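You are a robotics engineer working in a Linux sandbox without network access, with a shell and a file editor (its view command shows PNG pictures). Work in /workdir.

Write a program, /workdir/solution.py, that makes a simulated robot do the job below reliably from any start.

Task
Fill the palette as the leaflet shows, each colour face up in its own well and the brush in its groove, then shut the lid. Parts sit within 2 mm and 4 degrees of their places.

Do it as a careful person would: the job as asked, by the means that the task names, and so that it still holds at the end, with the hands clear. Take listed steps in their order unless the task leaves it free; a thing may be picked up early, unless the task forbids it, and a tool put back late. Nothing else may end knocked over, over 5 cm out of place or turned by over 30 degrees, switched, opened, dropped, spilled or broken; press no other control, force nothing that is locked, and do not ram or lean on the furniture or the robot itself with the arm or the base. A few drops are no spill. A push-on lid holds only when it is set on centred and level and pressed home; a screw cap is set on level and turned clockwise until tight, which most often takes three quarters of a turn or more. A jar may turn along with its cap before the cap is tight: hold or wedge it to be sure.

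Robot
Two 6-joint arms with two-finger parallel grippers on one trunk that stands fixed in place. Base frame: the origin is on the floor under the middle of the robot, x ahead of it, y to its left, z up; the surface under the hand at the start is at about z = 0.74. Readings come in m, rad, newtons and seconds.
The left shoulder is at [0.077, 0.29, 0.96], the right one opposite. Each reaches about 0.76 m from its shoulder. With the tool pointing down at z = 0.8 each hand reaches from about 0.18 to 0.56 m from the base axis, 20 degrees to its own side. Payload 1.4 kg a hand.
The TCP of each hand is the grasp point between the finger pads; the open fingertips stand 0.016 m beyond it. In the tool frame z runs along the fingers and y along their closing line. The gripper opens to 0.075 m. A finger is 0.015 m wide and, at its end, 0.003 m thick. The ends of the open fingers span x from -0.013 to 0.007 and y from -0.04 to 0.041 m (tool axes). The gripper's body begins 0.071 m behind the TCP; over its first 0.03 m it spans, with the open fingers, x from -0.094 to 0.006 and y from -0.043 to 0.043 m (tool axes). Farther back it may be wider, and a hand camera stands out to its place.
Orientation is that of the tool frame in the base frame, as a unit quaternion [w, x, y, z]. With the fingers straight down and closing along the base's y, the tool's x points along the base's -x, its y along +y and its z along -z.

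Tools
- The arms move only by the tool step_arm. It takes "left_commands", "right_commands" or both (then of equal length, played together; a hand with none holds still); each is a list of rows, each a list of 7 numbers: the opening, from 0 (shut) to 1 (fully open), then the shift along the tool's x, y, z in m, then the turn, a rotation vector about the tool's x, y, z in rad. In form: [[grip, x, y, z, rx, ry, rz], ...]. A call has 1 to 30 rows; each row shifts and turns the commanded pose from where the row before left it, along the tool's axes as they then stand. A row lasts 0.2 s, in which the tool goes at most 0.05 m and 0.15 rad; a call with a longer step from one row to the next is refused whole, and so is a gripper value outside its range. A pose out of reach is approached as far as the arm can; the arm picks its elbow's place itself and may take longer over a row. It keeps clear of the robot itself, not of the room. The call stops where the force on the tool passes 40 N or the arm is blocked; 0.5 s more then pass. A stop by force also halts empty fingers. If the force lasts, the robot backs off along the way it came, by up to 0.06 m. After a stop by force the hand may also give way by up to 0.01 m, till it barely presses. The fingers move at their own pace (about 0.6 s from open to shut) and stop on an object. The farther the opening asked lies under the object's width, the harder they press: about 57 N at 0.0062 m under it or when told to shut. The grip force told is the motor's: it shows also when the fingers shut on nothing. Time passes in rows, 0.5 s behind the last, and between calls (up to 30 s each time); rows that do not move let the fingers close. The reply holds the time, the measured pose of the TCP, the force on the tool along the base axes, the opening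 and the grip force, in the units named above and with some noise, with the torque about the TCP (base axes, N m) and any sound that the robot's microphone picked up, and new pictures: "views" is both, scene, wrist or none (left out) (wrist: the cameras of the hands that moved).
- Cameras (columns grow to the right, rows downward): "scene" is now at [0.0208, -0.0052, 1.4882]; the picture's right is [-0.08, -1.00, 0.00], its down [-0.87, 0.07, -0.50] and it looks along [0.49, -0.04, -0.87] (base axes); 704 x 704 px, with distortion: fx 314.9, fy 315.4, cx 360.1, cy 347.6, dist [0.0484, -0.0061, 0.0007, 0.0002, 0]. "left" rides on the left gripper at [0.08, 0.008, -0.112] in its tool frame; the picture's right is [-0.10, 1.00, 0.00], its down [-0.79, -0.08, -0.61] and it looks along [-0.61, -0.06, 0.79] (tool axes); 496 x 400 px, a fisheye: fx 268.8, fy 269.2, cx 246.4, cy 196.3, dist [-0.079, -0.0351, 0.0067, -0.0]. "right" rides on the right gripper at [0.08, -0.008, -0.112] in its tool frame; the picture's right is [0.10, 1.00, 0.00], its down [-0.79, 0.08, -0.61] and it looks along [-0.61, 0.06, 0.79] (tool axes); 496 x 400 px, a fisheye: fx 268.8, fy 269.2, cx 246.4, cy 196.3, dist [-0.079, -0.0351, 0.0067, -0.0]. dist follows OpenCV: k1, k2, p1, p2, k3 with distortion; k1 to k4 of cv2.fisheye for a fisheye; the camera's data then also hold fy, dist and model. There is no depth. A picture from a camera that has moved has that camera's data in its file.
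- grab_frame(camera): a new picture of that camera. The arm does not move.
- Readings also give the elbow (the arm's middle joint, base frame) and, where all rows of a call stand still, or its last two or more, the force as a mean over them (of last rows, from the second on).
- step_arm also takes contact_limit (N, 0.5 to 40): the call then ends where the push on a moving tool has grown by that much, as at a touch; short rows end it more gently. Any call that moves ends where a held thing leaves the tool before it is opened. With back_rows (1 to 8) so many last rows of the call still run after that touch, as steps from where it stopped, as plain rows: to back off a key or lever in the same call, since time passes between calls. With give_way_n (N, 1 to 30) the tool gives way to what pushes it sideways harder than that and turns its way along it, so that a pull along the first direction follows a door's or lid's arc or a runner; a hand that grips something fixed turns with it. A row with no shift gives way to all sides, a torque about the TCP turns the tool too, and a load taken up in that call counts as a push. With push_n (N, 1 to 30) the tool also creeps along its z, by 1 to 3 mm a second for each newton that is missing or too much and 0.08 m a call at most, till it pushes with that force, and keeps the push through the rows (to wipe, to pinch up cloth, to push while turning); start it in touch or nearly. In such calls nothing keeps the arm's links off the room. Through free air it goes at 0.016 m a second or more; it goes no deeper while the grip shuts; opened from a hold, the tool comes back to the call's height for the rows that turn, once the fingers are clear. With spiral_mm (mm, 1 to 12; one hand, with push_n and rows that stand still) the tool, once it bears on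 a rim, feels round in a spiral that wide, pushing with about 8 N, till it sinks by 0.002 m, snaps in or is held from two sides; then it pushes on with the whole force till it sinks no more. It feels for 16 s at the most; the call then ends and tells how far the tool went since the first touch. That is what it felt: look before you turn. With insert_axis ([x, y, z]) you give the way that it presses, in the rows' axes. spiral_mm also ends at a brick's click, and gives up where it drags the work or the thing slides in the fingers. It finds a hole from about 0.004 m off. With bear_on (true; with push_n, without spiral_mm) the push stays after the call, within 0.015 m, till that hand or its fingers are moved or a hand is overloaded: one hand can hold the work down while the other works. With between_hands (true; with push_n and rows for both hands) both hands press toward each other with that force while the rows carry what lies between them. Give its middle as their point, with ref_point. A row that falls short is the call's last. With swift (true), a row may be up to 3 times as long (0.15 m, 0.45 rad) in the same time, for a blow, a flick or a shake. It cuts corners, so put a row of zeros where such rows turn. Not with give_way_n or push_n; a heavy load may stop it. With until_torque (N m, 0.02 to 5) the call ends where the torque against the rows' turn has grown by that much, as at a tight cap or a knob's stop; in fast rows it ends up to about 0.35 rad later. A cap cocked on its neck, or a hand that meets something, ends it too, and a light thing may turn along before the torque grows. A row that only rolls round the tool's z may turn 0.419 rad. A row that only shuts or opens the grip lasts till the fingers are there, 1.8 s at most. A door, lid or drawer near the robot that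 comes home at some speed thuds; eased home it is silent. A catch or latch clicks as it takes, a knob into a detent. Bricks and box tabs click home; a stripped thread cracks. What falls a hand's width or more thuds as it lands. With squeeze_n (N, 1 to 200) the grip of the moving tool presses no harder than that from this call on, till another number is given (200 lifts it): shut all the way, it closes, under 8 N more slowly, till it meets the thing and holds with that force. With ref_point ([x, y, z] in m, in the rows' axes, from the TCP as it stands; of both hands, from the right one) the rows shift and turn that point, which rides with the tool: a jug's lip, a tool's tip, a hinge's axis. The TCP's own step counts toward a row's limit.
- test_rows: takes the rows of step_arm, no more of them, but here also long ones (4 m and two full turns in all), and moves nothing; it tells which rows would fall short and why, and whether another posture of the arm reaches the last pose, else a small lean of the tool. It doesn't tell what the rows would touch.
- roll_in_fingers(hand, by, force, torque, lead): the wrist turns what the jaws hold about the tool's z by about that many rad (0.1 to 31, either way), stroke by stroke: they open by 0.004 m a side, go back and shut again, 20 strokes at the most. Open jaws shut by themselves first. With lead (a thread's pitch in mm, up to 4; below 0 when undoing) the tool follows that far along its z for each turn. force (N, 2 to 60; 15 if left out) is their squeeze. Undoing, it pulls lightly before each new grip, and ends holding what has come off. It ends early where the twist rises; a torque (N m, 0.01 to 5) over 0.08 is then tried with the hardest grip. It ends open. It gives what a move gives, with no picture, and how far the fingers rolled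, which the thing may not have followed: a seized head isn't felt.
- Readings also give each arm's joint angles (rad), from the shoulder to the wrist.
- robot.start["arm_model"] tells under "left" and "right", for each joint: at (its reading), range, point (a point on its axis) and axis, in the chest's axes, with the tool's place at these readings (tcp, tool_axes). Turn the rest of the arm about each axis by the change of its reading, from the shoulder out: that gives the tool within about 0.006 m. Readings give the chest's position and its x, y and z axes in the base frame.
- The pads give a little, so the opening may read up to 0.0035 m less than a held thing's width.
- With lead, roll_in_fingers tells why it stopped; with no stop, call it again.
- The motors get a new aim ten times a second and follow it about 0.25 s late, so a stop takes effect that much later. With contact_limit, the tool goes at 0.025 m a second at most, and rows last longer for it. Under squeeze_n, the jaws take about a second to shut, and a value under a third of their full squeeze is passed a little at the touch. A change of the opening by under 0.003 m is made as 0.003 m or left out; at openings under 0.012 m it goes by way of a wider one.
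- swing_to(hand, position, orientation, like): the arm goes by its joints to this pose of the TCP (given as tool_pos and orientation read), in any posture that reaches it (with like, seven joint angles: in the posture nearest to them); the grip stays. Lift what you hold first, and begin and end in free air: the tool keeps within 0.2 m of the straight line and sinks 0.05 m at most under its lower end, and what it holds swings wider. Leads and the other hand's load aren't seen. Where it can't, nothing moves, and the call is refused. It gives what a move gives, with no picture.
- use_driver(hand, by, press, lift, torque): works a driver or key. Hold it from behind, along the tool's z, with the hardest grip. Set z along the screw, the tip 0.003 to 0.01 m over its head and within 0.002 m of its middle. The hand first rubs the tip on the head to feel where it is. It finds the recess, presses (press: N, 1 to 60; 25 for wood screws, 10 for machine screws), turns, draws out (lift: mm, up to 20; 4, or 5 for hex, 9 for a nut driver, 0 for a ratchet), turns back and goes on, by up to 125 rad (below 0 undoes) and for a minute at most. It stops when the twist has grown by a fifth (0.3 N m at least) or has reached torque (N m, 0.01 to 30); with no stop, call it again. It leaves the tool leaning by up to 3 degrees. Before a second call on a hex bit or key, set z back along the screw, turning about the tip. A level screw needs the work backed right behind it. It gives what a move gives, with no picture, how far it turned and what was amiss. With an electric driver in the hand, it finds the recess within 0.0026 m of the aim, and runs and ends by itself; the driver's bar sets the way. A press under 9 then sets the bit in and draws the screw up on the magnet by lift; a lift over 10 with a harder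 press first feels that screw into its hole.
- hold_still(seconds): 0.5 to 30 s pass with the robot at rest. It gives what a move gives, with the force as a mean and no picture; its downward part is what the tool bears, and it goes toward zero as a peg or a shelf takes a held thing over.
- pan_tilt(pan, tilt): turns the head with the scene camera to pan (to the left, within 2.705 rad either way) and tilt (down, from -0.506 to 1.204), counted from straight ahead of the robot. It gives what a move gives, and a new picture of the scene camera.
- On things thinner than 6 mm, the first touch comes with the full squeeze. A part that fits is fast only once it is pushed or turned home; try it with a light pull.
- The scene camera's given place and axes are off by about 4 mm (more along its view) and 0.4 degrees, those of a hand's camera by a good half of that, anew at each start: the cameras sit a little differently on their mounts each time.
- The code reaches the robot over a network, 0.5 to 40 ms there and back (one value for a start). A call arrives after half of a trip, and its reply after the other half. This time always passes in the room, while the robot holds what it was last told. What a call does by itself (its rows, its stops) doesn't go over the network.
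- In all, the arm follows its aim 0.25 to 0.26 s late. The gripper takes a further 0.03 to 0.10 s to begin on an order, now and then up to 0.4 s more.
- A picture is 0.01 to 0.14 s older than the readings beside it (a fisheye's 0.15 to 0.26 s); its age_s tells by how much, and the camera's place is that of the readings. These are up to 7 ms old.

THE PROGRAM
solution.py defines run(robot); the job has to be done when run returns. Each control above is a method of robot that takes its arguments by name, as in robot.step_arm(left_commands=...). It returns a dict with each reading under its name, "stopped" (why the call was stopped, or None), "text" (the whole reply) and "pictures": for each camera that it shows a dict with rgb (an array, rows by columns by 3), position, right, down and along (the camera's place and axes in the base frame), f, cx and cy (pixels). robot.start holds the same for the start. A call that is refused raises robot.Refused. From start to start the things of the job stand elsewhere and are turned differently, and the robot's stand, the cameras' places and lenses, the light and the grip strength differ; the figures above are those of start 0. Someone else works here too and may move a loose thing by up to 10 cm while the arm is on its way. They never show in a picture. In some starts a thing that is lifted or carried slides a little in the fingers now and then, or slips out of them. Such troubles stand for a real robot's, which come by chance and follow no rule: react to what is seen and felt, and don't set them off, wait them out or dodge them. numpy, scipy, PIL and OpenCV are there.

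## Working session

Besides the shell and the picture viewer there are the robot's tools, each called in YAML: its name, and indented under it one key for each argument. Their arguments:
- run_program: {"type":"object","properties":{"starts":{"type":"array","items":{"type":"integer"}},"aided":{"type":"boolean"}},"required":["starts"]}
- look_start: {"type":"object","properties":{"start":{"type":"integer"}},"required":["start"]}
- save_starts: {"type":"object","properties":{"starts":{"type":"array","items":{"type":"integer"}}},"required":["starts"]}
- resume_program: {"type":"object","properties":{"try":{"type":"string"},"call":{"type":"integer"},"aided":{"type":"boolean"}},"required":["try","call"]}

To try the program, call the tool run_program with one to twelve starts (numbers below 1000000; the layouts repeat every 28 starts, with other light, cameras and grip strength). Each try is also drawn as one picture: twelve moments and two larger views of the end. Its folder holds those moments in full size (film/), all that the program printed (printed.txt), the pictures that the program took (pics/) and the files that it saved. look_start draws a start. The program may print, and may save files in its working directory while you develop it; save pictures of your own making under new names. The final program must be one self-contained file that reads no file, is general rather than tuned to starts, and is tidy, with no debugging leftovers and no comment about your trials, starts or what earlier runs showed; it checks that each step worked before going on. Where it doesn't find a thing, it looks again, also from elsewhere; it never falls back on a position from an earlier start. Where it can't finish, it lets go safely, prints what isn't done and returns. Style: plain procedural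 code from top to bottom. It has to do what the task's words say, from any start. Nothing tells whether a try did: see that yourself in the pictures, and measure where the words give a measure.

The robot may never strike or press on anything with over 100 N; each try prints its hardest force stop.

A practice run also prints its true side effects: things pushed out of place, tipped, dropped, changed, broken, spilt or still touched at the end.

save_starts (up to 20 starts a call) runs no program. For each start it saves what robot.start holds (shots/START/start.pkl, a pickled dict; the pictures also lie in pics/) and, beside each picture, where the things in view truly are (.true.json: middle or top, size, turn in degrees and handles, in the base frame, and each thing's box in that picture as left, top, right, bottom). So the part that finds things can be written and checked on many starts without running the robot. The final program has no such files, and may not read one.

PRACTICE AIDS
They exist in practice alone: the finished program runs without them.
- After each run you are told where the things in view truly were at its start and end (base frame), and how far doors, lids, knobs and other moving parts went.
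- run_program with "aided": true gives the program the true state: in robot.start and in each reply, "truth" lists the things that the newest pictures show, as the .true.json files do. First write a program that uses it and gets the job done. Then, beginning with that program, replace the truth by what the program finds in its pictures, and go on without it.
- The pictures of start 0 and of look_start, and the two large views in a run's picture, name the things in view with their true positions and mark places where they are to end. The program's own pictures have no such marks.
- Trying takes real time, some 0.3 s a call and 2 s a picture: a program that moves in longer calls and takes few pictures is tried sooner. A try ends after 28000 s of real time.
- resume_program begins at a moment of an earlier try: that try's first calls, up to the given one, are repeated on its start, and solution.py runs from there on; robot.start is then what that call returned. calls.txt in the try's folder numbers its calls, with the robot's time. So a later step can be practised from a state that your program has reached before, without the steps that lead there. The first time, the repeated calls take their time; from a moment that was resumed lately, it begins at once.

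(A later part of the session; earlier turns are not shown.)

```bash
cd /workdir && ls && wc -l src/*.py && cat src/a_head.py src/c_plan.py
```

```text
build.py
dev
old
pics
runs
shots
solution.py
src
start0
view
  162 src/a_head.py
  393 src/b_see.py
  299 src/c_plan.py
  176 src/d_move.py
  251 src/e_look.py
  399 src/f_job.py
   37 src/z_dev.py
 1717 total
"""Fill the make-up palette as its leaflet shows, then shut the lid.

The head camera finds the things roughly. Each grasp and each insertion is then
steered by the hand's own camera, by fitting the known outlines of the parts and
of the wells to its picture, because the arm's readings are too far off for it.
"""
from types import SimpleNamespace

import cv2
import numpy as np
from scipy.sparse.csgraph import dijkstra
from scipy.spatial.transform import Rotation

# ---------------------------------------------------------------- the things

TABLE_Z = 0.74
CASE_HALF = np.array([0.116, 0.060])
CASE_HEIGHT = 0.011
WELL_DEPTH = 0.0055
HINGE_Y = 0.063
LID_LENGTH = 0.126
LID_THICKNESS = 0.008
LID_OPEN = np.radians(108)

# Half lengths of a part, of its coloured face and of its well. A part's frame lies in
# the middle of its face, that of the brush on its axis, so high over its underside.
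# It looks the same at all its turns, and can be taken across at all its grip_turns.
ROUND = SimpleNamespace(half=(0.016, 0.016), face=(0.0153, 0.0153), well=(0.0164, 0.0164),
                        height=0.0075, seated=0.002, lying=0.0115, bite=0.004,
                        turns=np.radians(np.arange(0, 360, 10)), grip_turns=(0,))
OBLONG = SimpleNamespace(half=(0.024, 0.015), face=(0.0233, 0.0143), well=(0.0245, 0.0155),
                         height=0.0075, seated=0.002, lying=0.0115, bite=0.004,
                         turns=np.radians([0, 180]), grip_turns=(0, np.pi / 2))
BRUSH = SimpleNamespace(half=(0.070, 0.005), face=(0.045, 0.005), well=(0.0714, 0.006),
                        height=0.005, seated=0.0, lying=0.016, bite=0.003,
                        turns=np.radians([0, 180]), grip_turns=(0,))

# What the leaflet shows, in its order. Places are in the case's frame: on its top face,
# with x toward the oblong wells and y toward the hinge. Colours are relative to the table's.
LEAFLET = {
    "purple": (ROUND, (0.029, 0.036), (0.67, 0.38, 0.85)),
    "red": (ROUND, (-0.011, 0.036), (1.01, 0.26, 0.31)),
    "orange": (ROUND, (-0.051, 0.036), (1.18, 0.76, 0.55)),
    "pink": (ROUND, (-0.091, 0.036), (1.19, 0.77, 0.89)),
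    "brown": (ROUND, (0.029, -0.004), (0.64, 0.40, 0.26)),
    "blue": (ROUND, (-0.011, -0.004), (0.32, 0.46, 0.94)),
    "teal": (ROUND, (-0.051, -0.004), (0.24, 0.78, 0.84)),
    "green": (ROUND, (-0.091, -0.004), (0.68, 0.90, 0.53)),
    "yellow": (OBLONG, (0.083, -0.004), (1.25, 1.03, 0.53)),
    "cream": (OBLONG, (0.083, 0.036), (1.30, 1.22, 1.12)),
    "brush": (BRUSH, (0.0, -0.041), (1.19, 0.77, 0.89)),
}
CASE_COLOUR = (1.10, 1.02, 1.08)
WELL_COLOUR = (0.25, 0.24, 0.25)

# ---------------------------------------------------------------- the hand

FULL_OPENING = 0.075
TIP_FRONT, TIP_BACK, TIP_END = 0.007, -0.0036, 0.0142
TIP = np.array([0.005, 0.0, 0.0162])
WRIST = np.array([-0.0435, 0.0, -0.167])
SHOULDER_OFFSET, UPPER_ARM, FOREARM, WRIST_LINK = 0.02, 0.264, 0.2524, 0.0737
WRIST_BEND_LIMIT, WRIST_TURN_LIMIT = 1.775, 2.059
TRUNK_FRONT, TRUNK_TOP = 0.166, 1.0
POINTING_DOWN = np.diag([-1.0, 1.0, -1.0])
UP = np.array([0.0, 0.0, 1.0])
MOST_LEAN = np.radians(47)
STOP_OVER_COST = 2.0
HARD_ENTRY_COST = 14.0
CASE_PULL = np.array([-0.04, 0.0, 0.0])
WALL_OPENING = 0.022
CARRY_HEIGHT = 0.036
ASIDE = 0.004
PUSH_HEIGHT = 0.0035
LEVEL, CENTRED = 0.07, 0.0025
OVER_THE_LID = 0.915
SQUEEZE = 40
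MOST_TRIES = 9
AIM_SCALE = np.array([1, 1, 1, 0.12, 0.15, 0.15])

# How far, in pixels, the rounds of a fit look for edges.
NARROW = (5, 3, 1.5, 1.5)
WIDE = (12, 8, 5, 3, 1.5, 1.5)


# ---------------------------------------------------------------- geometry

def turn(vector):
    return cv2.Rodrigues(np.asarray(vector, float))[0]


def frame(position=(0, 0, 0), axes=None):
    pose = np.eye(4)
    pose[:3, 3] = position
    if axes is not None:
        pose[:3, :3] = axes
    return pose


def flat_frame(x, y, z, yaw=0.0):
    return frame((x, y, z), turn(UP * yaw))


def inverse(pose):
    return frame(-pose[:3, :3].T @ pose[:3, 3], pose[:3, :3].T)


def carry(pose, points):
    return np.asarray(points) @ pose[:3, :3].T + pose[:3, 3]


def shifted(pose, shift):
    return frame(shift) @ pose


def yaw_of(pose):
    return np.arctan2(pose[1, 0], pose[0, 0])


def tilt_of(pose):
    return np.arccos(np.clip(pose[2, 2], -1, 1))


def wrap(angle, period=2 * np.pi):
    return (angle + period / 2) % period - period / 2


def unit(vectors):
    return vectors / (np.linalg.norm(vectors, axis=-1, keepdims=True) + 1e-12)


def box_points(xs, ys, zs):
    return np.array(np.meshgrid(xs, ys, zs), float).reshape(3, -1).T


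def outline(shape, half, spacing=0.003):
    """Points on a circle or rectangle round the origin, and their outward normals."""
    if shape is ROUND:
        angles = np.linspace(0, 2 * np.pi, int(2 * np.pi * half[0] / spacing), endpoint=False)
        normals = np.c_[np.cos(angles), np.sin(angles), 0 * angles]
        return normals * half[0], normals
    points, normals = [], []
    for axis in (0, 1):
        reach = half[1 - axis] - 0.002
        for sign in (-1, 1):
            for along in np.linspace(-reach, reach, int(2 * reach / spacing) + 2):
                points.append(np.eye(3)[axis] * sign * half[axis] + np.eye(3)[1 - axis] * along)
                normals.append(np.eye(3)[axis] * sign)
    return np.array(points), np.array(normals)


def covers(shape, half, x, y):
    if shape is ROUND:
        return np.hypot(x, y) <= half[0]
    return (abs(x) <= half[0]) & (abs(y) <= half[1])


def seat_of(part):
    """Where the part belongs, in the case's frame."""
    return flat_frame(*part.well, part.shape.seated)


# ---------------------------------------------------------------- reach and room
# An aim is (x, y, z, yaw, lean, roll) of the fingertips. Yaw is the way from the hand's
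# camera to the fingers, lean tips the fingers that way, roll tips them sideways.

def aim_poses(aims):
    aims = np.atleast_2d(aims)
    poses = np.tile(np.eye(4), (len(aims), 1, 1))
    poses[:, :3, :3] = Rotation.from_euler("ZYX", aims[:, 3:] * [1, -1, 1]).as_matrix() @ POINTING_DOWN
    poses[:, :3, 3] = aims[:, :3] - poses[:, :3, :3] @ TIP
    return poses


def aim_of(hand, pose):
    yaw, lean, roll = Rotation.from_matrix(pose[:3, :3] @ POINTING_DOWN).as_euler("ZYX")
    tip = carry(pose, TIP)
    return unwound(hand, np.r_[tip, yaw, -lean, roll])


def unwound(hand, aims):
    """The same aims with their yaw counted from the way in which the arm reaches out."""
    aims = np.array(aims, float)
    outward = np.arctan2(aims[..., 1] - hand.shoulder[1], aims[..., 0] - hand.shoulder[0])
    aims[..., 3] = outward + wrap(aims[..., 3] - outward)
    return aims


def spare_reach(hand, poses):
    """How far each pose lies within the arm's limits, in m; a radian counts as 0.1 m."""
    axes = poses[:, :3, :3]
    wrist = poses[:, :3, 3] + axes @ WRIST - hand.shoulder
    outward = unit(wrist * [1, 1, 0])
    sideways = np.einsum("ni,nij->nj", np.cross(UP, outward), axes)
    pitch = np.arctan2((outward * axes[:, :, 2]).sum(1), -axes[:, 2, 2])
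    radial = np.hypot(wrist[:, 0], wrist[:, 1]) - SHOULDER_OFFSET - WRIST_LINK * np.sin(pitch)
    height = wrist[:, 2] + WRIST_LINK * np.cos(pitch)
    span = np.hypot(radial, height)
    bend = np.arccos(np.clip((span ** 2 + FOREARM ** 2 - UPPER_ARM ** 2) / (2 * span * FOREARM), -1, 1))
    wrist_bend = np.arctan2(height, radial) - bend - pitch + np.pi / 2
    wrist_turn = abs(np.arctan2(sideways[:, 0], sideways[:, 1]))
    corners = np.vstack([box_points([0.097], [-0.024, 0.024], [-0.095, -0.13]),
                         box_points([-0.094, 0.008], [-0.046, 0.046], [-0.101])])
    x, _, z = (axes @ corners.T + poses[:, :3, 3:]).transpose(1, 0, 2)
    off_trunk = 2 * np.maximum(x - TRUNK_FRONT, z - TRUNK_TOP).min(1)
    return np.min([UPPER_ARM + FOREARM - span, span - 0.14, 0.1 * (WRIST_BEND_LIMIT - wrist_bend),
                   0.1 * (WRIST_TURN_LIMIT - wrist_turn), off_trunk], 0)


def hull_points(opening):
    """Points all over the gripper, its camera and the wrist, in the tool frame."""
    fingers = [finger_points(opening, side, np.arange(0, 0.081, 0.016)) for side in (-1, 1)]
    body = box_points(np.linspace(-0.094, 0.008, 6), np.linspace(-0.046, 0.046, 5), [-0.068, -0.085, -0.101])
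    camera = box_points([0.062, 0.097], [-0.024, 0, 0.024], [-0.095, -0.13])
    stalk = box_points([0.0, 0.02, 0.04], [-0.012, 0.012], [-0.11, -0.14])
    motor = np.vstack([outline(ROUND, (0.033, 0.033), 0.025)[0] + [WRIST[0], 0, z]
                       for z in np.arange(-0.12, -0.23, -0.025)])
    return np.vstack([*fingers, body, camera, stalk, motor])


def lid_frame(angle):
    """The lid in the case's frame: x along the hinge, y away from it, z out of its inner face."""
    return frame((0, HINGE_Y, 0), turn([np.pi - angle, 0, 0]))


def lid_room(case, poses, points):
    """For each pose of the tool, the gap between these points of it and the lid."""
    middle = case.pose @ lid_frame(case.lid) @ frame((0, LID_LENGTH / 2, -LID_THICKNESS / 2))
    relative = (inverse(middle) @ poses).astype(np.float32)
    inside = relative[:, :3, :3] @ np.float32(points.T) + relative[:, :3, 3:]
    half = np.float32([CASE_HALF[0], LID_LENGTH / 2, LID_THICKNESS / 2])[:, None]
    return np.sqrt(np.square(np.maximum(abs(inside) - half, 0)).sum(1).min(1))


def lean_cost(lean):
    return (lean / 0.45) ** 2 + (lean / 0.65) ** 8


def awkwardness(hand, case, poses, opening):
    """A cost for working in each pose; infinite out of reach or too near the lid."""
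    spare = np.minimum(spare_reach(hand, poses), spare_reach(hand, shifted(poses, 0.02 * UP)))
    room = lid_room(case, poses, hull_points(opening))
    lean = np.arccos(np.clip(-poses[:, 2, 2], -1, 1))
    cost = lean_cost(lean)
    cost += (np.maximum(0.035 - room, 0) / 0.013) ** 2 + (np.maximum(0.036 - spare, 0) / 0.012) ** 2
    # Leaning brings the camera low, so it should then hang toward the robot, over bare table.
    cost += np.maximum(lean - 0.4, 0) * 8 * poses[:, 1, 0] ** 2
    return np.where((spare > 0.002) & (room > 0.004) & (lean < MOST_LEAN), cost, np.inf)


def grasp_of(shape, grip_turn, lean):
    """A way to hold a part: the tool's pose in the part's frame, and its size along and across the jaws."""
    length, width = 2 * np.roll(shape.half, bool(grip_turn))
    return SimpleNamespace(tool=aim_poses([0, 0, -shape.bite, grip_turn, lean, 0])[0],
                           turn=grip_turn, lean=lean, length=length, width=width)


def best_taking(job, hand, part, grasp):
    """How best to take the part, as (cost, its turned pose). Ways like failed ones cost more."""
    turned = np.array([part.pose @ flat_frame(0, 0, 0, angle) for angle in part.shape.turns])
    tools = turned @ grasp.tool
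    costs = awkwardness(hand, job.case, tools, grasp.width + 0.012)
    costs += 30 * clutter(job.scene, part, tools, grasp.width)
    sight = np.linspace(hand.mount[:3, 3], TIP, 20)
    costs += 400 * np.maximum(0.02 - lid_room(job.case, shifted(tools, 0.02 * UP), sight), 0)
    for failed in part.failed:
        apart = Rotation.from_matrix(failed[:3, :3].T @ tools[:, :3, :3]).magnitude()
        costs += 1.5 * np.exp(-(apart / 0.35) ** 2)
    return costs.min(), turned[costs.argmin()]


def laid_on_rim(part, angle, offset=(0, 0, 0)):
    """The part's pose in the case's frame when it lies level with its well's rim."""
    return shifted(flat_frame(*part.well, part.shape.height, angle), offset)


def best_entry(hand, case, part, grasp, favoured=None):
    """How best to bring the part to its well, as (cost, the angle by which it is turned there)."""
    angles = part.shape.turns
    tools = np.array([case.pose @ laid_on_rim(part, angle) @ grasp.tool for angle in angles])
    costs = np.mean([awkwardness(hand, case, tools @ frame((0, aside, 0)), grasp.width + 0.005)
                     for aside in (-ASIDE, ASIDE)], 0)
    best = np.argmin(costs - (angles == favoured))
    return costs[best], angles[best]


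def plan_push(hand, case, part, way, short):
    """How the shut fingertips push a part that is so short of its well along way.

    Gives the cost, and the pose in the case's frame at which they would touch the seated part.
    """
    askew, leans, rolls = box_points(np.radians(np.arange(0, 360, 15)), np.radians(np.arange(0, 46, 5)), [0]).T
    poses = aim_poses(np.c_[np.zeros((len(askew), 3)), np.arctan2(way[1], way[0]) + askew, leans, rolls])
    ends = box_points(np.linspace(TIP_BACK, TIP_FRONT, 8), [-0.0025, 0.0025], TIP[2] - np.array([0, 0.002, 0.004]))
    for pose in poses:
        points = carry(pose, ends)
        points = points[points[:, 2] < points[:, 2].min() + 0.005]
        leading = points[points @ way > (points @ way).max() - 0.001].mean(0)
        pose[:3, 3] += np.r_[part.well - way[:2] * part.shape.half - leading[:2], PUSH_HEIGHT - points[:, 2].min()]
    costs = np.mean([awkwardness(hand, case, case.pose @ shifted(poses, -back * way), 0)
                     for back in (0, short + 0.004)], 0)
    # A finger's flat side pushes best, its edge less well and its corner worst.
    costs += np.cos(askew) ** 2 + 1.5 * np.sin(2 * askew) ** 2
    return costs.min(), poses[costs.argmin()]


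def hardest_entry(job, case):
    """The cost of the empty well that is the hardest to fill with the case in this place."""
    return max(min(best_entry(hand, case, part, grasp_of(part.shape, grip_turn, lean))[0] + lean_cost(lean)
                   for hand in job.hands for grip_turn in part.shape.grip_turns
                   for lean in np.radians([0, 15, 30, 45]))
               for part in job.parts if not part.placed)


def plan_case_pull(job, hand):
    """Where to pinch a wall beside an empty well, as (cost, pose in the case's frame)."""
    wells = np.array([part.well for part in job.parts if part.shape is ROUND and not part.placed])
    walls = [(np.array([x, -0.0535]), np.array([0, 1]), 1.0) for x in (-0.05, 0, 0.05)]
    walls += [((a + b) / 2, b - a, 0.0) for a in wells for b in wells if 0 < np.linalg.norm(b - a) < 0.045]
    poses = aim_poses([[*middle, -0.003, np.arctan2(across[1], across[0]) + yaw, lean, 0] for middle, across, _ in walls
                       for yaw in (-np.pi / 2, np.pi / 2) for lean in np.radians([0, 10, 20, 30])])
    costs = np.repeat([cost for *_, cost in walls], 8)
    for shift in (np.zeros(3), CASE_PULL):
        case = SimpleNamespace(pose=shifted(job.case.pose, shift), lid=job.case.lid)
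        costs = costs + awkwardness(hand, case, case.pose @ poses, WALL_OPENING)
    costs += (((job.case.pose @ poses)[:, 1, 3] - job.case.pose[1, 3]) / 0.04) ** 2
    return costs.min(), poses[costs.argmin()]


def plan_front_view(hand, part):
    """Where the tool's camera sees the brush aslant from the case's front, as (cost, pose)."""
    seat = hand.case.pose @ seat_of(part)
    aims = np.array([[*carry(seat, place), yaw_of(seat) + yaw, lean, 0]
                     for place in box_points(np.arange(-0.09, 0.1, 0.03), np.arange(-0.13, 0, 0.03), [0.04])
                     for yaw in np.radians(np.arange(0, 181, 15)) for lean in np.radians([0, 12, 24, 36])])
    poses = aim_poses(aims)
    eyes = carry(inverse(seat), (poses @ hand.mount)[:, :3, 3])
    costs = awkwardness(hand, hand.case, poses, hand.opening) + (np.linalg.norm(eyes, axis=1) / 0.1) ** 2
    costs += ((np.arctan2(-eyes[:, 1], eyes[:, 2]) - 0.87) / 0.1) ** 2
    wanted = carry(seat, box_points(np.linspace(-0.05, 0.05, 5), [-0.012, 0.008, 0.04], [0]))
    on_tool = (wanted - poses[:, None, :3, 3]) @ poses[:, :3, :3]
    pixels = project(hand.view, carry(hand.view.tool, on_tool.reshape(-1, 3)))
    costs += 30 * (1 - sample(hand.view.free, pixels.reshape(len(poses), -1, 2)).mean(1))
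    return costs.min(), poses[costs.argmin()]


def ways_to_hold(job, part):
    """All pairs of hand and grasp, and what it costs each of them to bring the part into its well."""
    ways = [(hand, grasp_of(part.shape, grip_turn, lean)) for hand in job.hands
            for grip_turn in part.shape.grip_turns for lean in np.radians(np.arange(-5, 46, 5))]
    return ways, np.array([best_entry(hand, hand.case, part, grasp)[0] for hand, grasp in ways])


def plan_transfer(job, part):
    """Choose hand and grasp, as (hand, grasp, whether the part is first set down again)."""
    ways, entering = ways_to_hold(job, part)
    taking = np.array([best_taking(job, hand, part, grasp)[0] for hand, grasp in ways])
    afresh = np.min(entering + [lean_cost(grasp.lean) for _, grasp in ways])
    stop_over = taking.min() + STOP_OVER_COST * (1 + 2 * part.set_downs) + afresh < np.min(taking + entering)
    costs = taking if stop_over else taking + entering
    job.dev_costs = np.round([np.min(taking + entering), taking.min(), entering.min()], 1)  #DEV
    return (*ways[costs.argmin()], stop_over) if np.isfinite(costs.min()) else None


def plan_set_down(job, hand):
    """The tool's pose for leaving the held part where it can then be taken in the best way."""
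    part = hand.held
    ways, entering = ways_to_hold(job, part)
    taker, grasp = ways[np.argmin(entering + [lean_cost(grasp.lean) for _, grasp in ways])]
    spots, spot_costs = free_spots(job.scene, job.case, part)
    turned = np.array([flat_frame(*spot, TABLE_Z + part.shape.height, angle)
                       for spot in spots for angle in ROUND.turns])
    leaving = awkwardness(hand, job.case, turned @ hand.grasp.tool, hand.grasp.width + 0.005)
    taking = awkwardness(taker, job.case, turned @ grasp.tool, grasp.width + 0.012).reshape(len(spots), -1)
    taking = np.min([np.roll(taking, round(angle / ROUND.turns[1]), 1) for angle in part.shape.turns], 0)
    costs = leaving + (np.minimum(taking, 50) + spot_costs[:, None]).ravel()
    say("spot cost", costs.min().round(1), leaving[costs.argmin()].round(1), taking.ravel()[costs.argmin()].round(1), taker.name)  #DEV
    return turned[costs.argmin()] @ hand.grasp.tool


def stand_off(hand, case, pose, opening, rise):
    """A pose so far above this one, and aside if the lid or the arm's reach calls for it."""
    steps = np.arange(-0.04, 0.041, 0.01)
    shifts = box_points(steps, steps, [rise])
    poses = np.array([shifted(pose, shift) for shift in shifts])
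    lack = np.maximum(0.034 - lid_room(case, poses, hull_points(opening)), 0)
    lack += 2 * np.maximum(0.014 - spare_reach(hand, poses), 0)
    return poses[np.argmin(lack + 0.2 * np.linalg.norm(shifts[:, :2], axis=1))]


def aims_between(start, goal, pace):
    count = int(np.linalg.norm((goal - start) * AIM_SCALE) / pace) + 1
    return np.linspace(start, goal, count + 1)[1:]


def find_route(hand, case, start, goal, points):
    """Aims that lead from start to goal within reach and clear of the lid, or None.

    A held part is carried low where that can be done, lest it fall far.
    """
    def margins(aims):
        poses = aim_poses(aims)
        return np.c_[lid_room(case, poses, points), spare_reach(hand, poses)]

    def passable(a, b):
        aims = aims_between(a, b, 0.012)
        wanted = np.array([0.035, 0.012])
        for end, margin in zip((start, goal), at_ends):
            away = np.linalg.norm((aims - end) * AIM_SCALE, axis=1)[:, None]
            wanted = np.minimum(wanted, margin - 0.003 + away * [0.15, 0.03])
        return (margins(aims) >= wanted).all()

    at_ends = margins([start, goal])
    ways = box_points([-0.09, -0.04, 0, 0.04], [-0.08, -0.04, 0, 0.04, 0.08], [0])
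    vias = [end + np.r_[way, 0, 0, 0] for end in (start, goal) for way in ways]
    for x, y, share in box_points([0.21, 0.27, 0.35], np.linspace(-0.36, 0.36, 9), [0, 0.5, 1]):
        vias.append(np.r_[x, y, (start + share * (goal - start))[2:]])
    vias = np.vstack([vias, np.array(vias) * [1, 1, 0, 1, 1, 1] + [0, 0, OVER_THE_LID, 0, 0, 0]])
    nodes = np.vstack([start, goal, vias[(margins(vias) > [0.03, 0.008]).all(1)]])
    lengths = np.linalg.norm((nodes[:, None] - nodes) * AIM_SCALE, axis=2) + 0.02
    if hand.held:
        lengths += 0.5 * (np.maximum.outer(nodes[:, 2], nodes[:, 2]) >= OVER_THE_LID)
    passed = set()
    while True:
        toward_goal = dijkstra(lengths, indices=1, return_predecessors=True)[1]
        if toward_goal[0] < 0:
            return None
        path = [0]
        while path[-1] != 1:
            path.append(toward_goal[path[-1]])
        for leg in zip(path, path[1:]):
            if leg not in passed and not passable(*nodes[list(leg)]):
                lengths[leg] = lengths[leg[::-1]] = np.inf
                break
            passed.add(leg)
        else:
            return nodes[path]


def plan_lid_push(hand, case, along):
    """Aims by which the shut fingers lead the lid down from behind, as (cost, aims).

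    They bear on it near its free edge, so far along the hinge.
    """
    points = np.vstack([hull_points(0), *(finger_points(0, side, np.arange(0, 0.08, 0.004)) for side in (-1, 1))])
    gaps, leans, _ = box_points(np.arange(0.002, 0.06, 0.003), np.radians(np.arange(0, 61, 5)), [0]).T
    total, path = 0.0, []
    for angle in np.linspace(case.lid, 0, 13):
        lid = SimpleNamespace(pose=case.pose, lid=angle)
        tips = carry(case.pose @ lid_frame(angle), np.c_[0 * gaps + along, 0 * gaps + LID_LENGTH - 0.018,
                                                         -LID_THICKNESS - gaps])
        outward = np.arctan2(*(tips - hand.shoulder).T[1::-1])
        aims = np.c_[tips, outward, leans, 0 * leans]
        poses = aim_poses(aims)
        spare = np.minimum(spare_reach(hand, poses), spare_reach(hand, shifted(poses, 0.03 * UP)))
        costs = gaps / 0.03 + leans ** 2 + (np.maximum(0.035 - spare, 0) / 0.015) ** 2
        too_low = (leans > MOST_LEAN) & (tips[:, 2] < TABLE_Z + 0.07)
        costs[(lid_room(lid, poses, points) < 0.0005) | (spare < 0) | too_low] = np.inf
        total += costs.min()
        path.append(aims[costs.argmin()])
    return total, np.array(path)
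```

```bash
cd /workdir && cat src/d_move.py src/e_look.py
```

```text
# ---------------------------------------------------------------- moving

def read_hand(hand, reply):
    w, x, y, z = reply[hand.name + "_orientation"]
    hand.reading = frame(reply[hand.name + "_tool_pos"], Rotation.from_quat([x, y, z, w]).as_matrix())
    hand.opening = reply[hand.name + "_opening"]
    hand.force = np.array(reply[hand.name + "_ft_force"])


def new_hand(start, name, side):
    hand = SimpleNamespace(name=name, side=side, white=np.ones(3, np.float32),
                           shoulder=np.add(start["chest position"], [0.06, 0.3 * side, 0]),
                           grip=FULL_OPENING, sag=np.zeros(3), held=None, grasp=None, view=None, case=None, heard="")
    read_hand(hand, start)
    hand.command = hand.reading
    hand.mount = inverse(hand.reading) @ given_camera(start["pictures"][name])
    hand.given_mount = hand.mount  #DEV
    return hand


def between(start, goal, pace):
    """Poses from start to goal, no farther apart than pace or than a row may turn."""
    step = inverse(start) @ goal
    spin = Rotation.from_matrix(step[:3, :3]).as_rotvec()
    count = int(max(np.linalg.norm(step[:3, 3]) / pace, np.linalg.norm(spin) / 0.14)) + 1
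    return [start @ frame(step[:3, 3] * i / count, turn(spin * i / count)) for i in range(1, count + 1)]


def move(job, hand, poses=(), grip=None, pace=0.03, rest=0, look=False, **options):
    """Lead the tool through these poses; gives the reason if it was stopped on the way."""
    hand.grip = hand.grip if grip is None else min(grip, FULL_OPENING)
    steps = []
    for goal in poses:
        for pose in between(hand.command, goal, pace):
            step = inverse(hand.command) @ pose
            # The robot reads four decimals, so the command is tracked with the same rounding.
            steps.append(np.r_[step[:3, 3], Rotation.from_matrix(step[:3, :3]).as_rotvec()].round(4))
            hand.command = hand.command @ frame(steps[-1][:3], turn(steps[-1][3:]))
    steps += [np.zeros(6)] * max(rest, 2 * look, not steps)
    rows = [[hand.grip / FULL_OPENING, *step.tolist()] for step in steps]
    stopped = None
    while rows and not stopped:
        batch, rows = rows[:30], rows[30:]
        views = {"views": "wrist"} if look and not rows else {}
        reply = job.robot.step_arm(**{hand.name + "_commands": batch}, **views, **options)
        read_hand(hand, reply)
        stopped = reply["stopped"] or ("out of reach" if "out of reach" in reply["text"] else None)
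        hand.heard += " ".join(line for line in reply["text"].splitlines() if line.startswith("heard"))
        dev_call(hand, reply, options)  #DEV
    if stopped:
        hand.command = hand.reading
    if look:
        pictures = reply.get("pictures") or job.robot.grab_frame(camera=hand.name)["pictures"]
        hand.view = hand_view(hand, pictures[hand.name])
        dev_view(hand)  #DEV
    return stopped


def travel(job, hand, case, goal, **options):
    """Go to the pose goal round the lid; tells whether the tool got there."""
    points = hull_points(max(hand.opening, options.get("grip", 0)))
    if hand.held:
        points = np.vstack([points, carry(inverse(hand.grasp.tool), body_points(hand.held.shape))])
    route = find_route(hand, case, aim_of(hand, hand.command), aim_of(hand, goal), points)
    if route is None:
        say("NO ROUTE", aim_of(hand, hand.command).round(3), aim_of(hand, goal).round(3))  #DEV
        return False
    dev_note("route", route=route)  #DEV
    pace = 0.022 if hand.held else 0.032
    aims = np.vstack([aims_between(a, b, pace) for a, b in zip(route, route[1:])])
    stopped = move(job, hand, aim_poses(aims), pace=0.04, **options)
    hand.sag = hand.sag + strain_of(hand)
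    return not stopped


def settle(job, hand, goal, slack, tries=10, in_air=False, most_strain=0.02):
    """Bring the tool's reading within slack (sideways, up or down) of goal.

    The joints stick and then jump, so the command is nudged until they come to rest well.
    In free air this also shows how far the arm sags. Gives the reason if the arm was stopped.
    """
    position = hand.command[:3, 3] + 0.7 * (goal[:3, 3] - hand.reading[:3, 3])
    twist = Rotation.from_matrix(goal[:3, :3] @ hand.reading[:3, :3].T).as_rotvec()
    axes = turn(twist * (np.linalg.norm(twist) > 0.012)) @ hand.command[:3, :3]
    position += (hand.command[:3, :3] - axes) @ TIP - (hand.reading[:3, :3] - goal[:3, :3]) @ TIP * 0.7
    strains = []
    SETTLE.append(0)  #DEV
    for _ in range(tries):
        stopped = move(job, hand, [frame(position, axes)], pace=0.01)
        strains.append(strain_of(hand))
        SETTLE[-1] += 1  #DEV
        if stopped or np.linalg.norm(strains[-1]) > most_strain:
            say("SETTLE STOP", stopped, strains[-1].round(3))  #DEV
            return stopped or "blocked"
        miss = carry(goal, TIP) - carry(hand.reading, TIP)
        if np.hypot(*miss[:2]) < slack[0] and abs(miss[2]) < slack[1]:
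            break
        position = position + np.clip(0.6 * miss, -0.003, 0.003)
    if in_air:
        hand.sag = hand.sag + np.mean(strains, 0)
    return None


def strain_of(hand):
    """How far the command lies from where the soft arm has got to, beyond its sag in free air."""
    return hand.command[:3, 3] - hand.reading[:3, 3] - hand.sag


def relax(job, hand, share=0.5):
    """Take some strain out of the joints, so that they do not jump at the next touch."""
    move(job, hand, [shifted(hand.command, -share * strain_of(hand))])


def touch_down(job, hand, shift, deepest, stalls=1):
    """Shift the tool, then lower it in small steps; tells whether something stopped it lightly."""
    if move(job, hand, [shifted(hand.command, shift)], pace=0.004):
        return False
    stalled = 0
    for _ in range(int(deepest / 0.003)):
        height = carry(hand.reading, TIP)[2]
        if move(job, hand, [shifted(hand.command, -0.003 * UP)], pace=0.002):
            return False
        sunk = height - carry(hand.reading, TIP)[2]
        if sunk > 0.002:
            hand.sag = hand.sag + strain_of(hand) * UP
        stalled = stalled + 1 if sunk < 0.0007 and strain_of(hand)[2] < -0.0035 else 0
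        if stalled == stalls:
            return True
    return False


def lowest_tip(hand, normal):
    """The point of the fingertips that lies farthest against normal."""
    tips = carry(hand.reading, box_points([0.0, TIP_FRONT], [-hand.opening / 2, hand.opening / 2], [TIP[2]]))
    return tips[np.argmin(tips @ normal)]


def sweep(job, hand, end, way):
    """Move the fingertips just over the case's face along way, up to end or till they are held back.

    The joints stick and jump, so they go in small steps, and slowly while their height is wrong.
    """
    case = hand.case.pose
    axes, goal = case[:3, :3], carry(end, TIP)
    hand.dev_seq = []  #DEV
    for _ in range(24):
        off = carry(inverse(case) @ hand.reading, TIP) - goal
        off[2] = carry(inverse(case), lowest_tip(hand, axes[:, 2]))[2] - PUSH_HEIGHT
        pull = strain_of(hand) @ axes
        hand.dev_seq.append("(%.1f %.1f %.1f|%.0f %.0f %.0f)" % (*np.array([off, pull]).dot(np.c_[way, np.cross(UP, way), UP]).ravel() * 1000,))  #DEV
        if off @ way > 0 or (off + pull) @ way > 0.007:
            break
        step = np.clip(pull - 0.7 * off, -0.007, 0.007) - pull
        step += ((0.002 if abs(off[2]) < 0.0018 else 0.0006) - step @ way) * way
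        if move(job, hand, [shifted(hand.command, axes @ step)]):
            break
    move(job, hand, [shifted(hand.command, -(0.004 + strain_of(hand) @ axes @ way) * axes @ way)])


def back_off(job, hand, case, **options):
    """Rise from the work to carrying height: first straight up, then where there is most room."""
    move(job, hand, [shifted(hand.command, 0.015 * UP - strain_of(hand))], pace=0.008)
    move(job, hand, [stand_off(hand, case, hand.command, hand.opening, CARRY_HEIGHT - 0.015)], pace=0.008, **options)


def park(job, hand):
    """Put the hand high and aside, out of the head camera's way."""
    now = aim_of(hand, hand.command)
    aim = np.array([0.25, 0.45 * hand.side, 0.93, 0.5 * hand.side, 0, 0])
    if np.linalg.norm((aim - now) * AIM_SCALE) < 0.01:
        return
    if now[2] > OVER_THE_LID and not job.case:
        move(job, hand, aim_poses(aims_between(now, aim, 0.03)))
    elif job.case and not travel(job, hand, job.case, aim_poses(aim)[0]):
        move(job, hand, [stand_off(hand, job.case, hand.command, hand.opening, 0.01)], pace=0.008)
        travel(job, hand, job.case, aim_poses(aim)[0])
# ---------------------------------------------------------------- looking

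def find_case_from_head(job):
    """The case's pose in the head camera's newest picture, or None."""
    searches = [((0.45, 0, TABLE_Z + CASE_HEIGHT), (0.25, 0.4), np.radians(np.arange(0, 360, 5)))]
    if job.case:
        searches.insert(0, (job.case.pose[:3, 3], (0.012, 0.012), [yaw_of(job.case.pose)]))
    for search in searches:
        score, pose = spot_case(job.scene, job.parts, *search)
        say("head case %.2f" % score) if score < 0.75 else None  #DEV
        if score > (0.6 if search is searches[-1] else job.case_score - 0.1):
            job.case_score = score
            pose = fit_case(job.scene, job.parts, pose, (3, 2, 1.5))[0]
            return flat_frame(*pose[:2, 3], TABLE_Z + CASE_HEIGHT, yaw_of(pose))
    return None


def on_placed_parts(job, case):
    """A test for the places at which parts already sit, so that they are not taken for another."""
    def test(x, y):
        x, y, _ = carry(inverse(case.pose), np.stack([x, y, 0 * x + case.pose[2, 3]], -1)).T
        return sum((np.hypot(x - part.well[0], y - part.well[1]) < 0.014
                    for part in job.parts if part.placed), 0 * x).T > 0
    return test


def find_part_from_head(job, part):
    """The part's pose in the head camera's newest picture, or None."""
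    level = TABLE_Z + part.shape.lying
    yaws, skip = np.radians(np.arange(0, 180, 7.5)), on_placed_parts(job, job.case)
    score, pose = spot_part(job.scene, part, (0.43, 0, level), (0.25, 0.6), yaws, skip)
    if part.pose is not None:
        near_score, near_pose = spot_part(job.scene, part, (*part.pose[:2, 3], level), (0.03, 0.03), yaws, skip)
        if near_score + 0.25 > score:
            score, pose = near_score + 0.1, near_pose
    say("head", part.name, "%.2f" % score, None if pose is None else pose[:2, 3].round(3))  #DEV
    return pose if score > 0.35 else None


def survey(job, part=None):
    """Park the hands and find the case, and the part if one is named, with the head camera."""
    for hand in job.hands:
        park(job, hand)
    for pan, tilt in ((0.0, 1.0), (0.35, 0.9), (-0.35, 0.9), (0.0, 1.2)):
        job.scene = head_view(job.robot.pan_tilt(pan=pan, tilt=tilt)["pictures"]["scene"])
        dev_scene(job.scene)  #DEV
        pose = find_case_from_head(job)
        if pose is None:
            continue
        if not job.case or not close_to(pose, job.case.pose, 0.008, 0.06):
            say("case at", pose[:2, 3].round(3), np.degrees(yaw_of(pose)).round())  #DEV
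            job.case = SimpleNamespace(pose=pose, lid=LID_OPEN)
            for hand in job.hands:
                hand.case = job.case
        if part is None:
            return True
        pose = find_part_from_head(job, part)
        if pose is not None:
            if part.failed and np.linalg.norm(pose[:2, 3] - part.pose[:2, 3]) > 0.02:
                part.failed = []
            part.pose = pose
            return True
    return False


def close_to(pose, other, distance, angle, period=2 * np.pi):
    return (np.linalg.norm(pose[:2, 3] - other[:2, 3]) < distance
            and abs(wrap(yaw_of(pose) - yaw_of(other), period)) < angle)


def calibrate(job, hand):
    """Measure the hand camera's white and its true place on the gripper.

    The brightest of several pictures shows the dark fingers against a light ground.
    """
    brightest = 0
    for index, (y, yaw) in enumerate(((0.05, -0.6), (0.25, -0.9), (0.12, 0.1), (0.36, 0.6), (-0.03, -1.1))):
        pose = aim_poses([0.29, y * hand.side, 0.9, yaw * hand.side, 0.05, 0])[0]
        if not travel(job, hand, job.case, pose, grip=FULL_OPENING, look=True):
            continue
        if np.isscalar(brightest):
            hand.white = table_white(hand.view).astype(np.float32)
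        view = hand_view(hand, hand.view.picture)
        view.rgb = brightest = np.maximum(brightest, view.rgb)
        mount, share = fit_mount(hand, view)
        say("mount", hand.name, six(inverse(hand.given_mount) @ mount), "%.2f" % share)  #DEV
        if share > 0.6:
            hand.mount = mount
        if share > 0.8 and index >= 2:
            break
    park(job, hand)


def on_ray(view, seen, point, normal=None):
    """The pose slid along the camera's ray into a plane through point.

    A pan's bearing is seen much better than its distance. Without a normal the distance is kept.
    """
    eye = view.camera[:3, 3]
    ray = seen[:3, 3] - eye
    normal = ray if normal is None else normal
    return frame(eye + ray * ((point - eye) @ normal) / (ray @ normal), seen[:3, :3])


def track_part(hand, part, guess, sway=0.05):
    """The part's pose in the hand's newest picture, where it is near guess; else None."""
    fits = [fit_part(hand.view, part, guess, NARROW, sway),
            fit_part(hand.view, part, guess, NARROW, sway, by_colour=False),
            fit_part(hand.view, part, guess, WIDE)]
    dev_pick = np.argmax([share - doubt for (_, share), doubt in zip(fits, (0, 0.15, 0.1))])  #DEV
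    pose, share = fits[np.argmax([share - doubt for (_, share), doubt in zip(fits, (0, 0.15, 0.1))])]
    dev_note("part", pose=pose, name=part.name, share=share)  #DEV
    say("FIT", part.name, dev_pick, np.round([s for _, s in fits], 2)) if share < 0.7 or dev_pick else None  #DEV
    return pose if share > 0.55 else None


def see_part(job, hand, part, guess):
    """Search the hand's newest picture for the part; gives its pose, turned like guess, or None."""
    yaws = yaw_of(guess) + np.radians(np.arange(-20, 21, 5))
    score, pose = spot_part(hand.view, part, guess[:3, 3], (0.045, 0.045), yaws, on_placed_parts(job, hand.case))
    say("spot", part.name, "%.2f" % score)  #DEV
    if score < 0.35:
        return None
    if part.shape is ROUND:
        pose = flat_frame(*pose[:3, 3], yaw_of(guess))
    return track_part(hand, part, pose)


def see_held(hand):
    """Check in the newest picture that the part is still in the jaws, and how it sits there."""
    part, view = hand.held, hand.view
    before = view.tool @ inverse(hand.grasp.tool)
    sway = 0.006 if part.name == "cream" else 0.05  # Its outline is too faint to tell its tilt.
    seen = track_part(hand, part, before, sway) if hand.opening > hand.grasp.width - 0.004 else None
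    if seen is None:
        return False
    hand.dev_range = (np.linalg.norm(seen[:3, 3] - view.camera[:3, 3]) - np.linalg.norm(before[:3, 3] - view.camera[:3, 3])) * 1000  #DEV
    if part.shape is not BRUSH:
        seen = on_ray(view, seen, before[:3, 3])
    hand.grasp.tool = inverse(seen) @ view.tool
    return True


def see_case(job, hand, search=False):
    """Bring the hand's idea of the case's pose up to date from its newest picture."""
    view, pose = hand.view, hand.case.pose
    free = view.free.copy()
    if hand.held:
        blank_out(free, view, carry(view.tool @ inverse(hand.grasp.tool), body_points(hand.held.shape)), 2)
    if search:
        yaws = yaw_of(pose) + np.radians(np.arange(-8, 9, 4))
        score, pose = spot_case(view, job.parts, pose[:3, 3], (0.07, 0.07), yaws, free)
        say("spot case %.2f" % score) if score < 0.7 else None  #DEV
        if score < 0.45:
            return False
    pose, share = fit_case(view, job.parts, pose, WIDE if search else NARROW, free)
    dev_note("case", pose=pose, share=share, placed=[p.name for p in job.parts if p.placed])  #DEV
    hand.dev_share = share  #DEV
    if share < 0.67:
        say("case share %.2f" % share)  #DEV
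        return not search and see_case(job, hand, search=True)
    hand.case = SimpleNamespace(pose=pose, lid=hand.case.lid)
    return True


def case_is_near(job, hand):
    """Whether the hand's newest picture shows the case about where the head camera last saw it."""
    return see_case(job, hand, search=True) and close_to(hand.case.pose, job.case.pose, 0.04, 0.2)


def pose_on_case(hand, part, seen, sunk=True):
    """The pose of a pan that lies on the case: on its face, tipped into a well or, if it may be, sunk in one."""
    case = hand.case.pose

    def at_height(height):
        return on_ray(hand.view, seen, carry(case, height * UP), case[:3, 2])

    low = inverse(case) @ at_height(part.shape.seated)
    if tilt_of(low) < LEVEL:
        in_a_well = min(np.linalg.norm(low[:2, 3] - well) for _, well, _ in LEAFLET.values()) < CENTRED
        return at_height(part.shape.seated if sunk and in_a_well else part.shape.height)
    low_edge = -(outline(part.shape, part.shape.half)[0] @ low[2, :3]).min()
    return at_height(min(part.shape.seated + low_edge, part.shape.height))


def pan_off_seat(hand, part):
    """The pan's pose relative to its seat as the hand's newest picture shows it, or None."""
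    seat = hand.case.pose @ seat_of(part)
    seen, share = max((fit_part(hand.view, part, seat, reaches, 0.2) for reaches in (NARROW[1:], NARROW, WIDE)),
                      key=lambda fit: fit[1])
    dev_note("part", pose=seen, name=part.name, share=share)  #DEV
    free = inverse(seat) @ seen
    off = inverse(seat) @ on_ray(hand.view, seen, seat[:3, 3], seat[:3, 2])
    say("seated?", part.name, "%.2f" % share, six(free), "pinned", (off[:2, 3] * 1000).round(2), dev_truth(part))  #DEV
    if share < 0.7:
        return None
    if tilt_of(off) < LEVEL and np.hypot(*off[:2, 3]) < CENTRED and free[2, 3] < 0.004:
        return off
    return inverse(seat) @ pose_on_case(hand, part, seen, sunk=False)


def brush_off_seat(job, part):
    """The brush's pose relative to its seat, or None.

    It is seen from the front, where an end that rests on the rim stands out as if turned.
    """
    _, pose, hand = min(((*plan_front_view(hand, part), hand) for hand in job.hands), key=lambda plan: plan[0])
    park(job, *(other for other in job.hands if other is not hand))
    if not (travel(job, hand, hand.case, pose, look=True) and case_is_near(job, hand)):
        return None
    view, seat = hand.view, hand.case.pose @ seat_of(part)

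    def back_and_ends(pose):
        back, _, *ends = part_edges(view, part, pose, view.free)
        return [back, *ends]

    seen, share = fit_pose(view, seat, back_and_ends, WIDE, (0.02, 0.02, 1e-5, 1e-4, 1e-4, 0.3))
    dev_note("part", pose=seen, name=part.name, share=share)  #DEV
    say("seated? brush %.2f" % share, six(inverse(seat) @ seen), "eye", (carry(inverse(seat), view.camera[:3, 3]) * 1000).round(), "%.2f" % hand.dev_share, dev_truth(part))  #DEV
    return inverse(seat) @ seen if share > 0.7 else None


def off_seat(job, hand, part):
    """The pose, relative to its seat, of a part that the hand has just left or come to; or None."""
    if part.shape is BRUSH:
        return brush_off_seat(job, part)
    return pan_off_seat(hand, part) if see_case(job, hand) else None


def is_seated(part, off):
    if part.shape is BRUSH:
        handle = np.outer([-1, 1], [part.shape.face[0], 0, 0])
        return abs(carry(off, handle) - handle)[:, :2].max() < 0.003
    return tilt_of(off) < LEVEL and np.hypot(*off[:2, 3]) < CENTRED and off[2, 3] < 0.001


def way_to_seat(part, off):
    """Along which way in the case's frame the part is best pushed, and how short it is of its seat."""
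    way = unit((off[:3, 2] if tilt_of(off) > LEVEL else -off[:3, 3]) * [1, 1, 0])
    if part.shape is not ROUND:
        axis = 0 if part.shape is BRUSH else abs(way).argmax()
        way = np.eye(3)[axis] * np.copysign(1, way[axis])
    return way, max(-off[:3, 3] @ way, ASIDE)


def check_seat(job, hand, part):
    """Look whether the part sits in its well already."""
    part.placed = True
    off = off_seat(job, hand, part)
    part.placed = off is not None and is_seated(part, off)
    return part.placed
```

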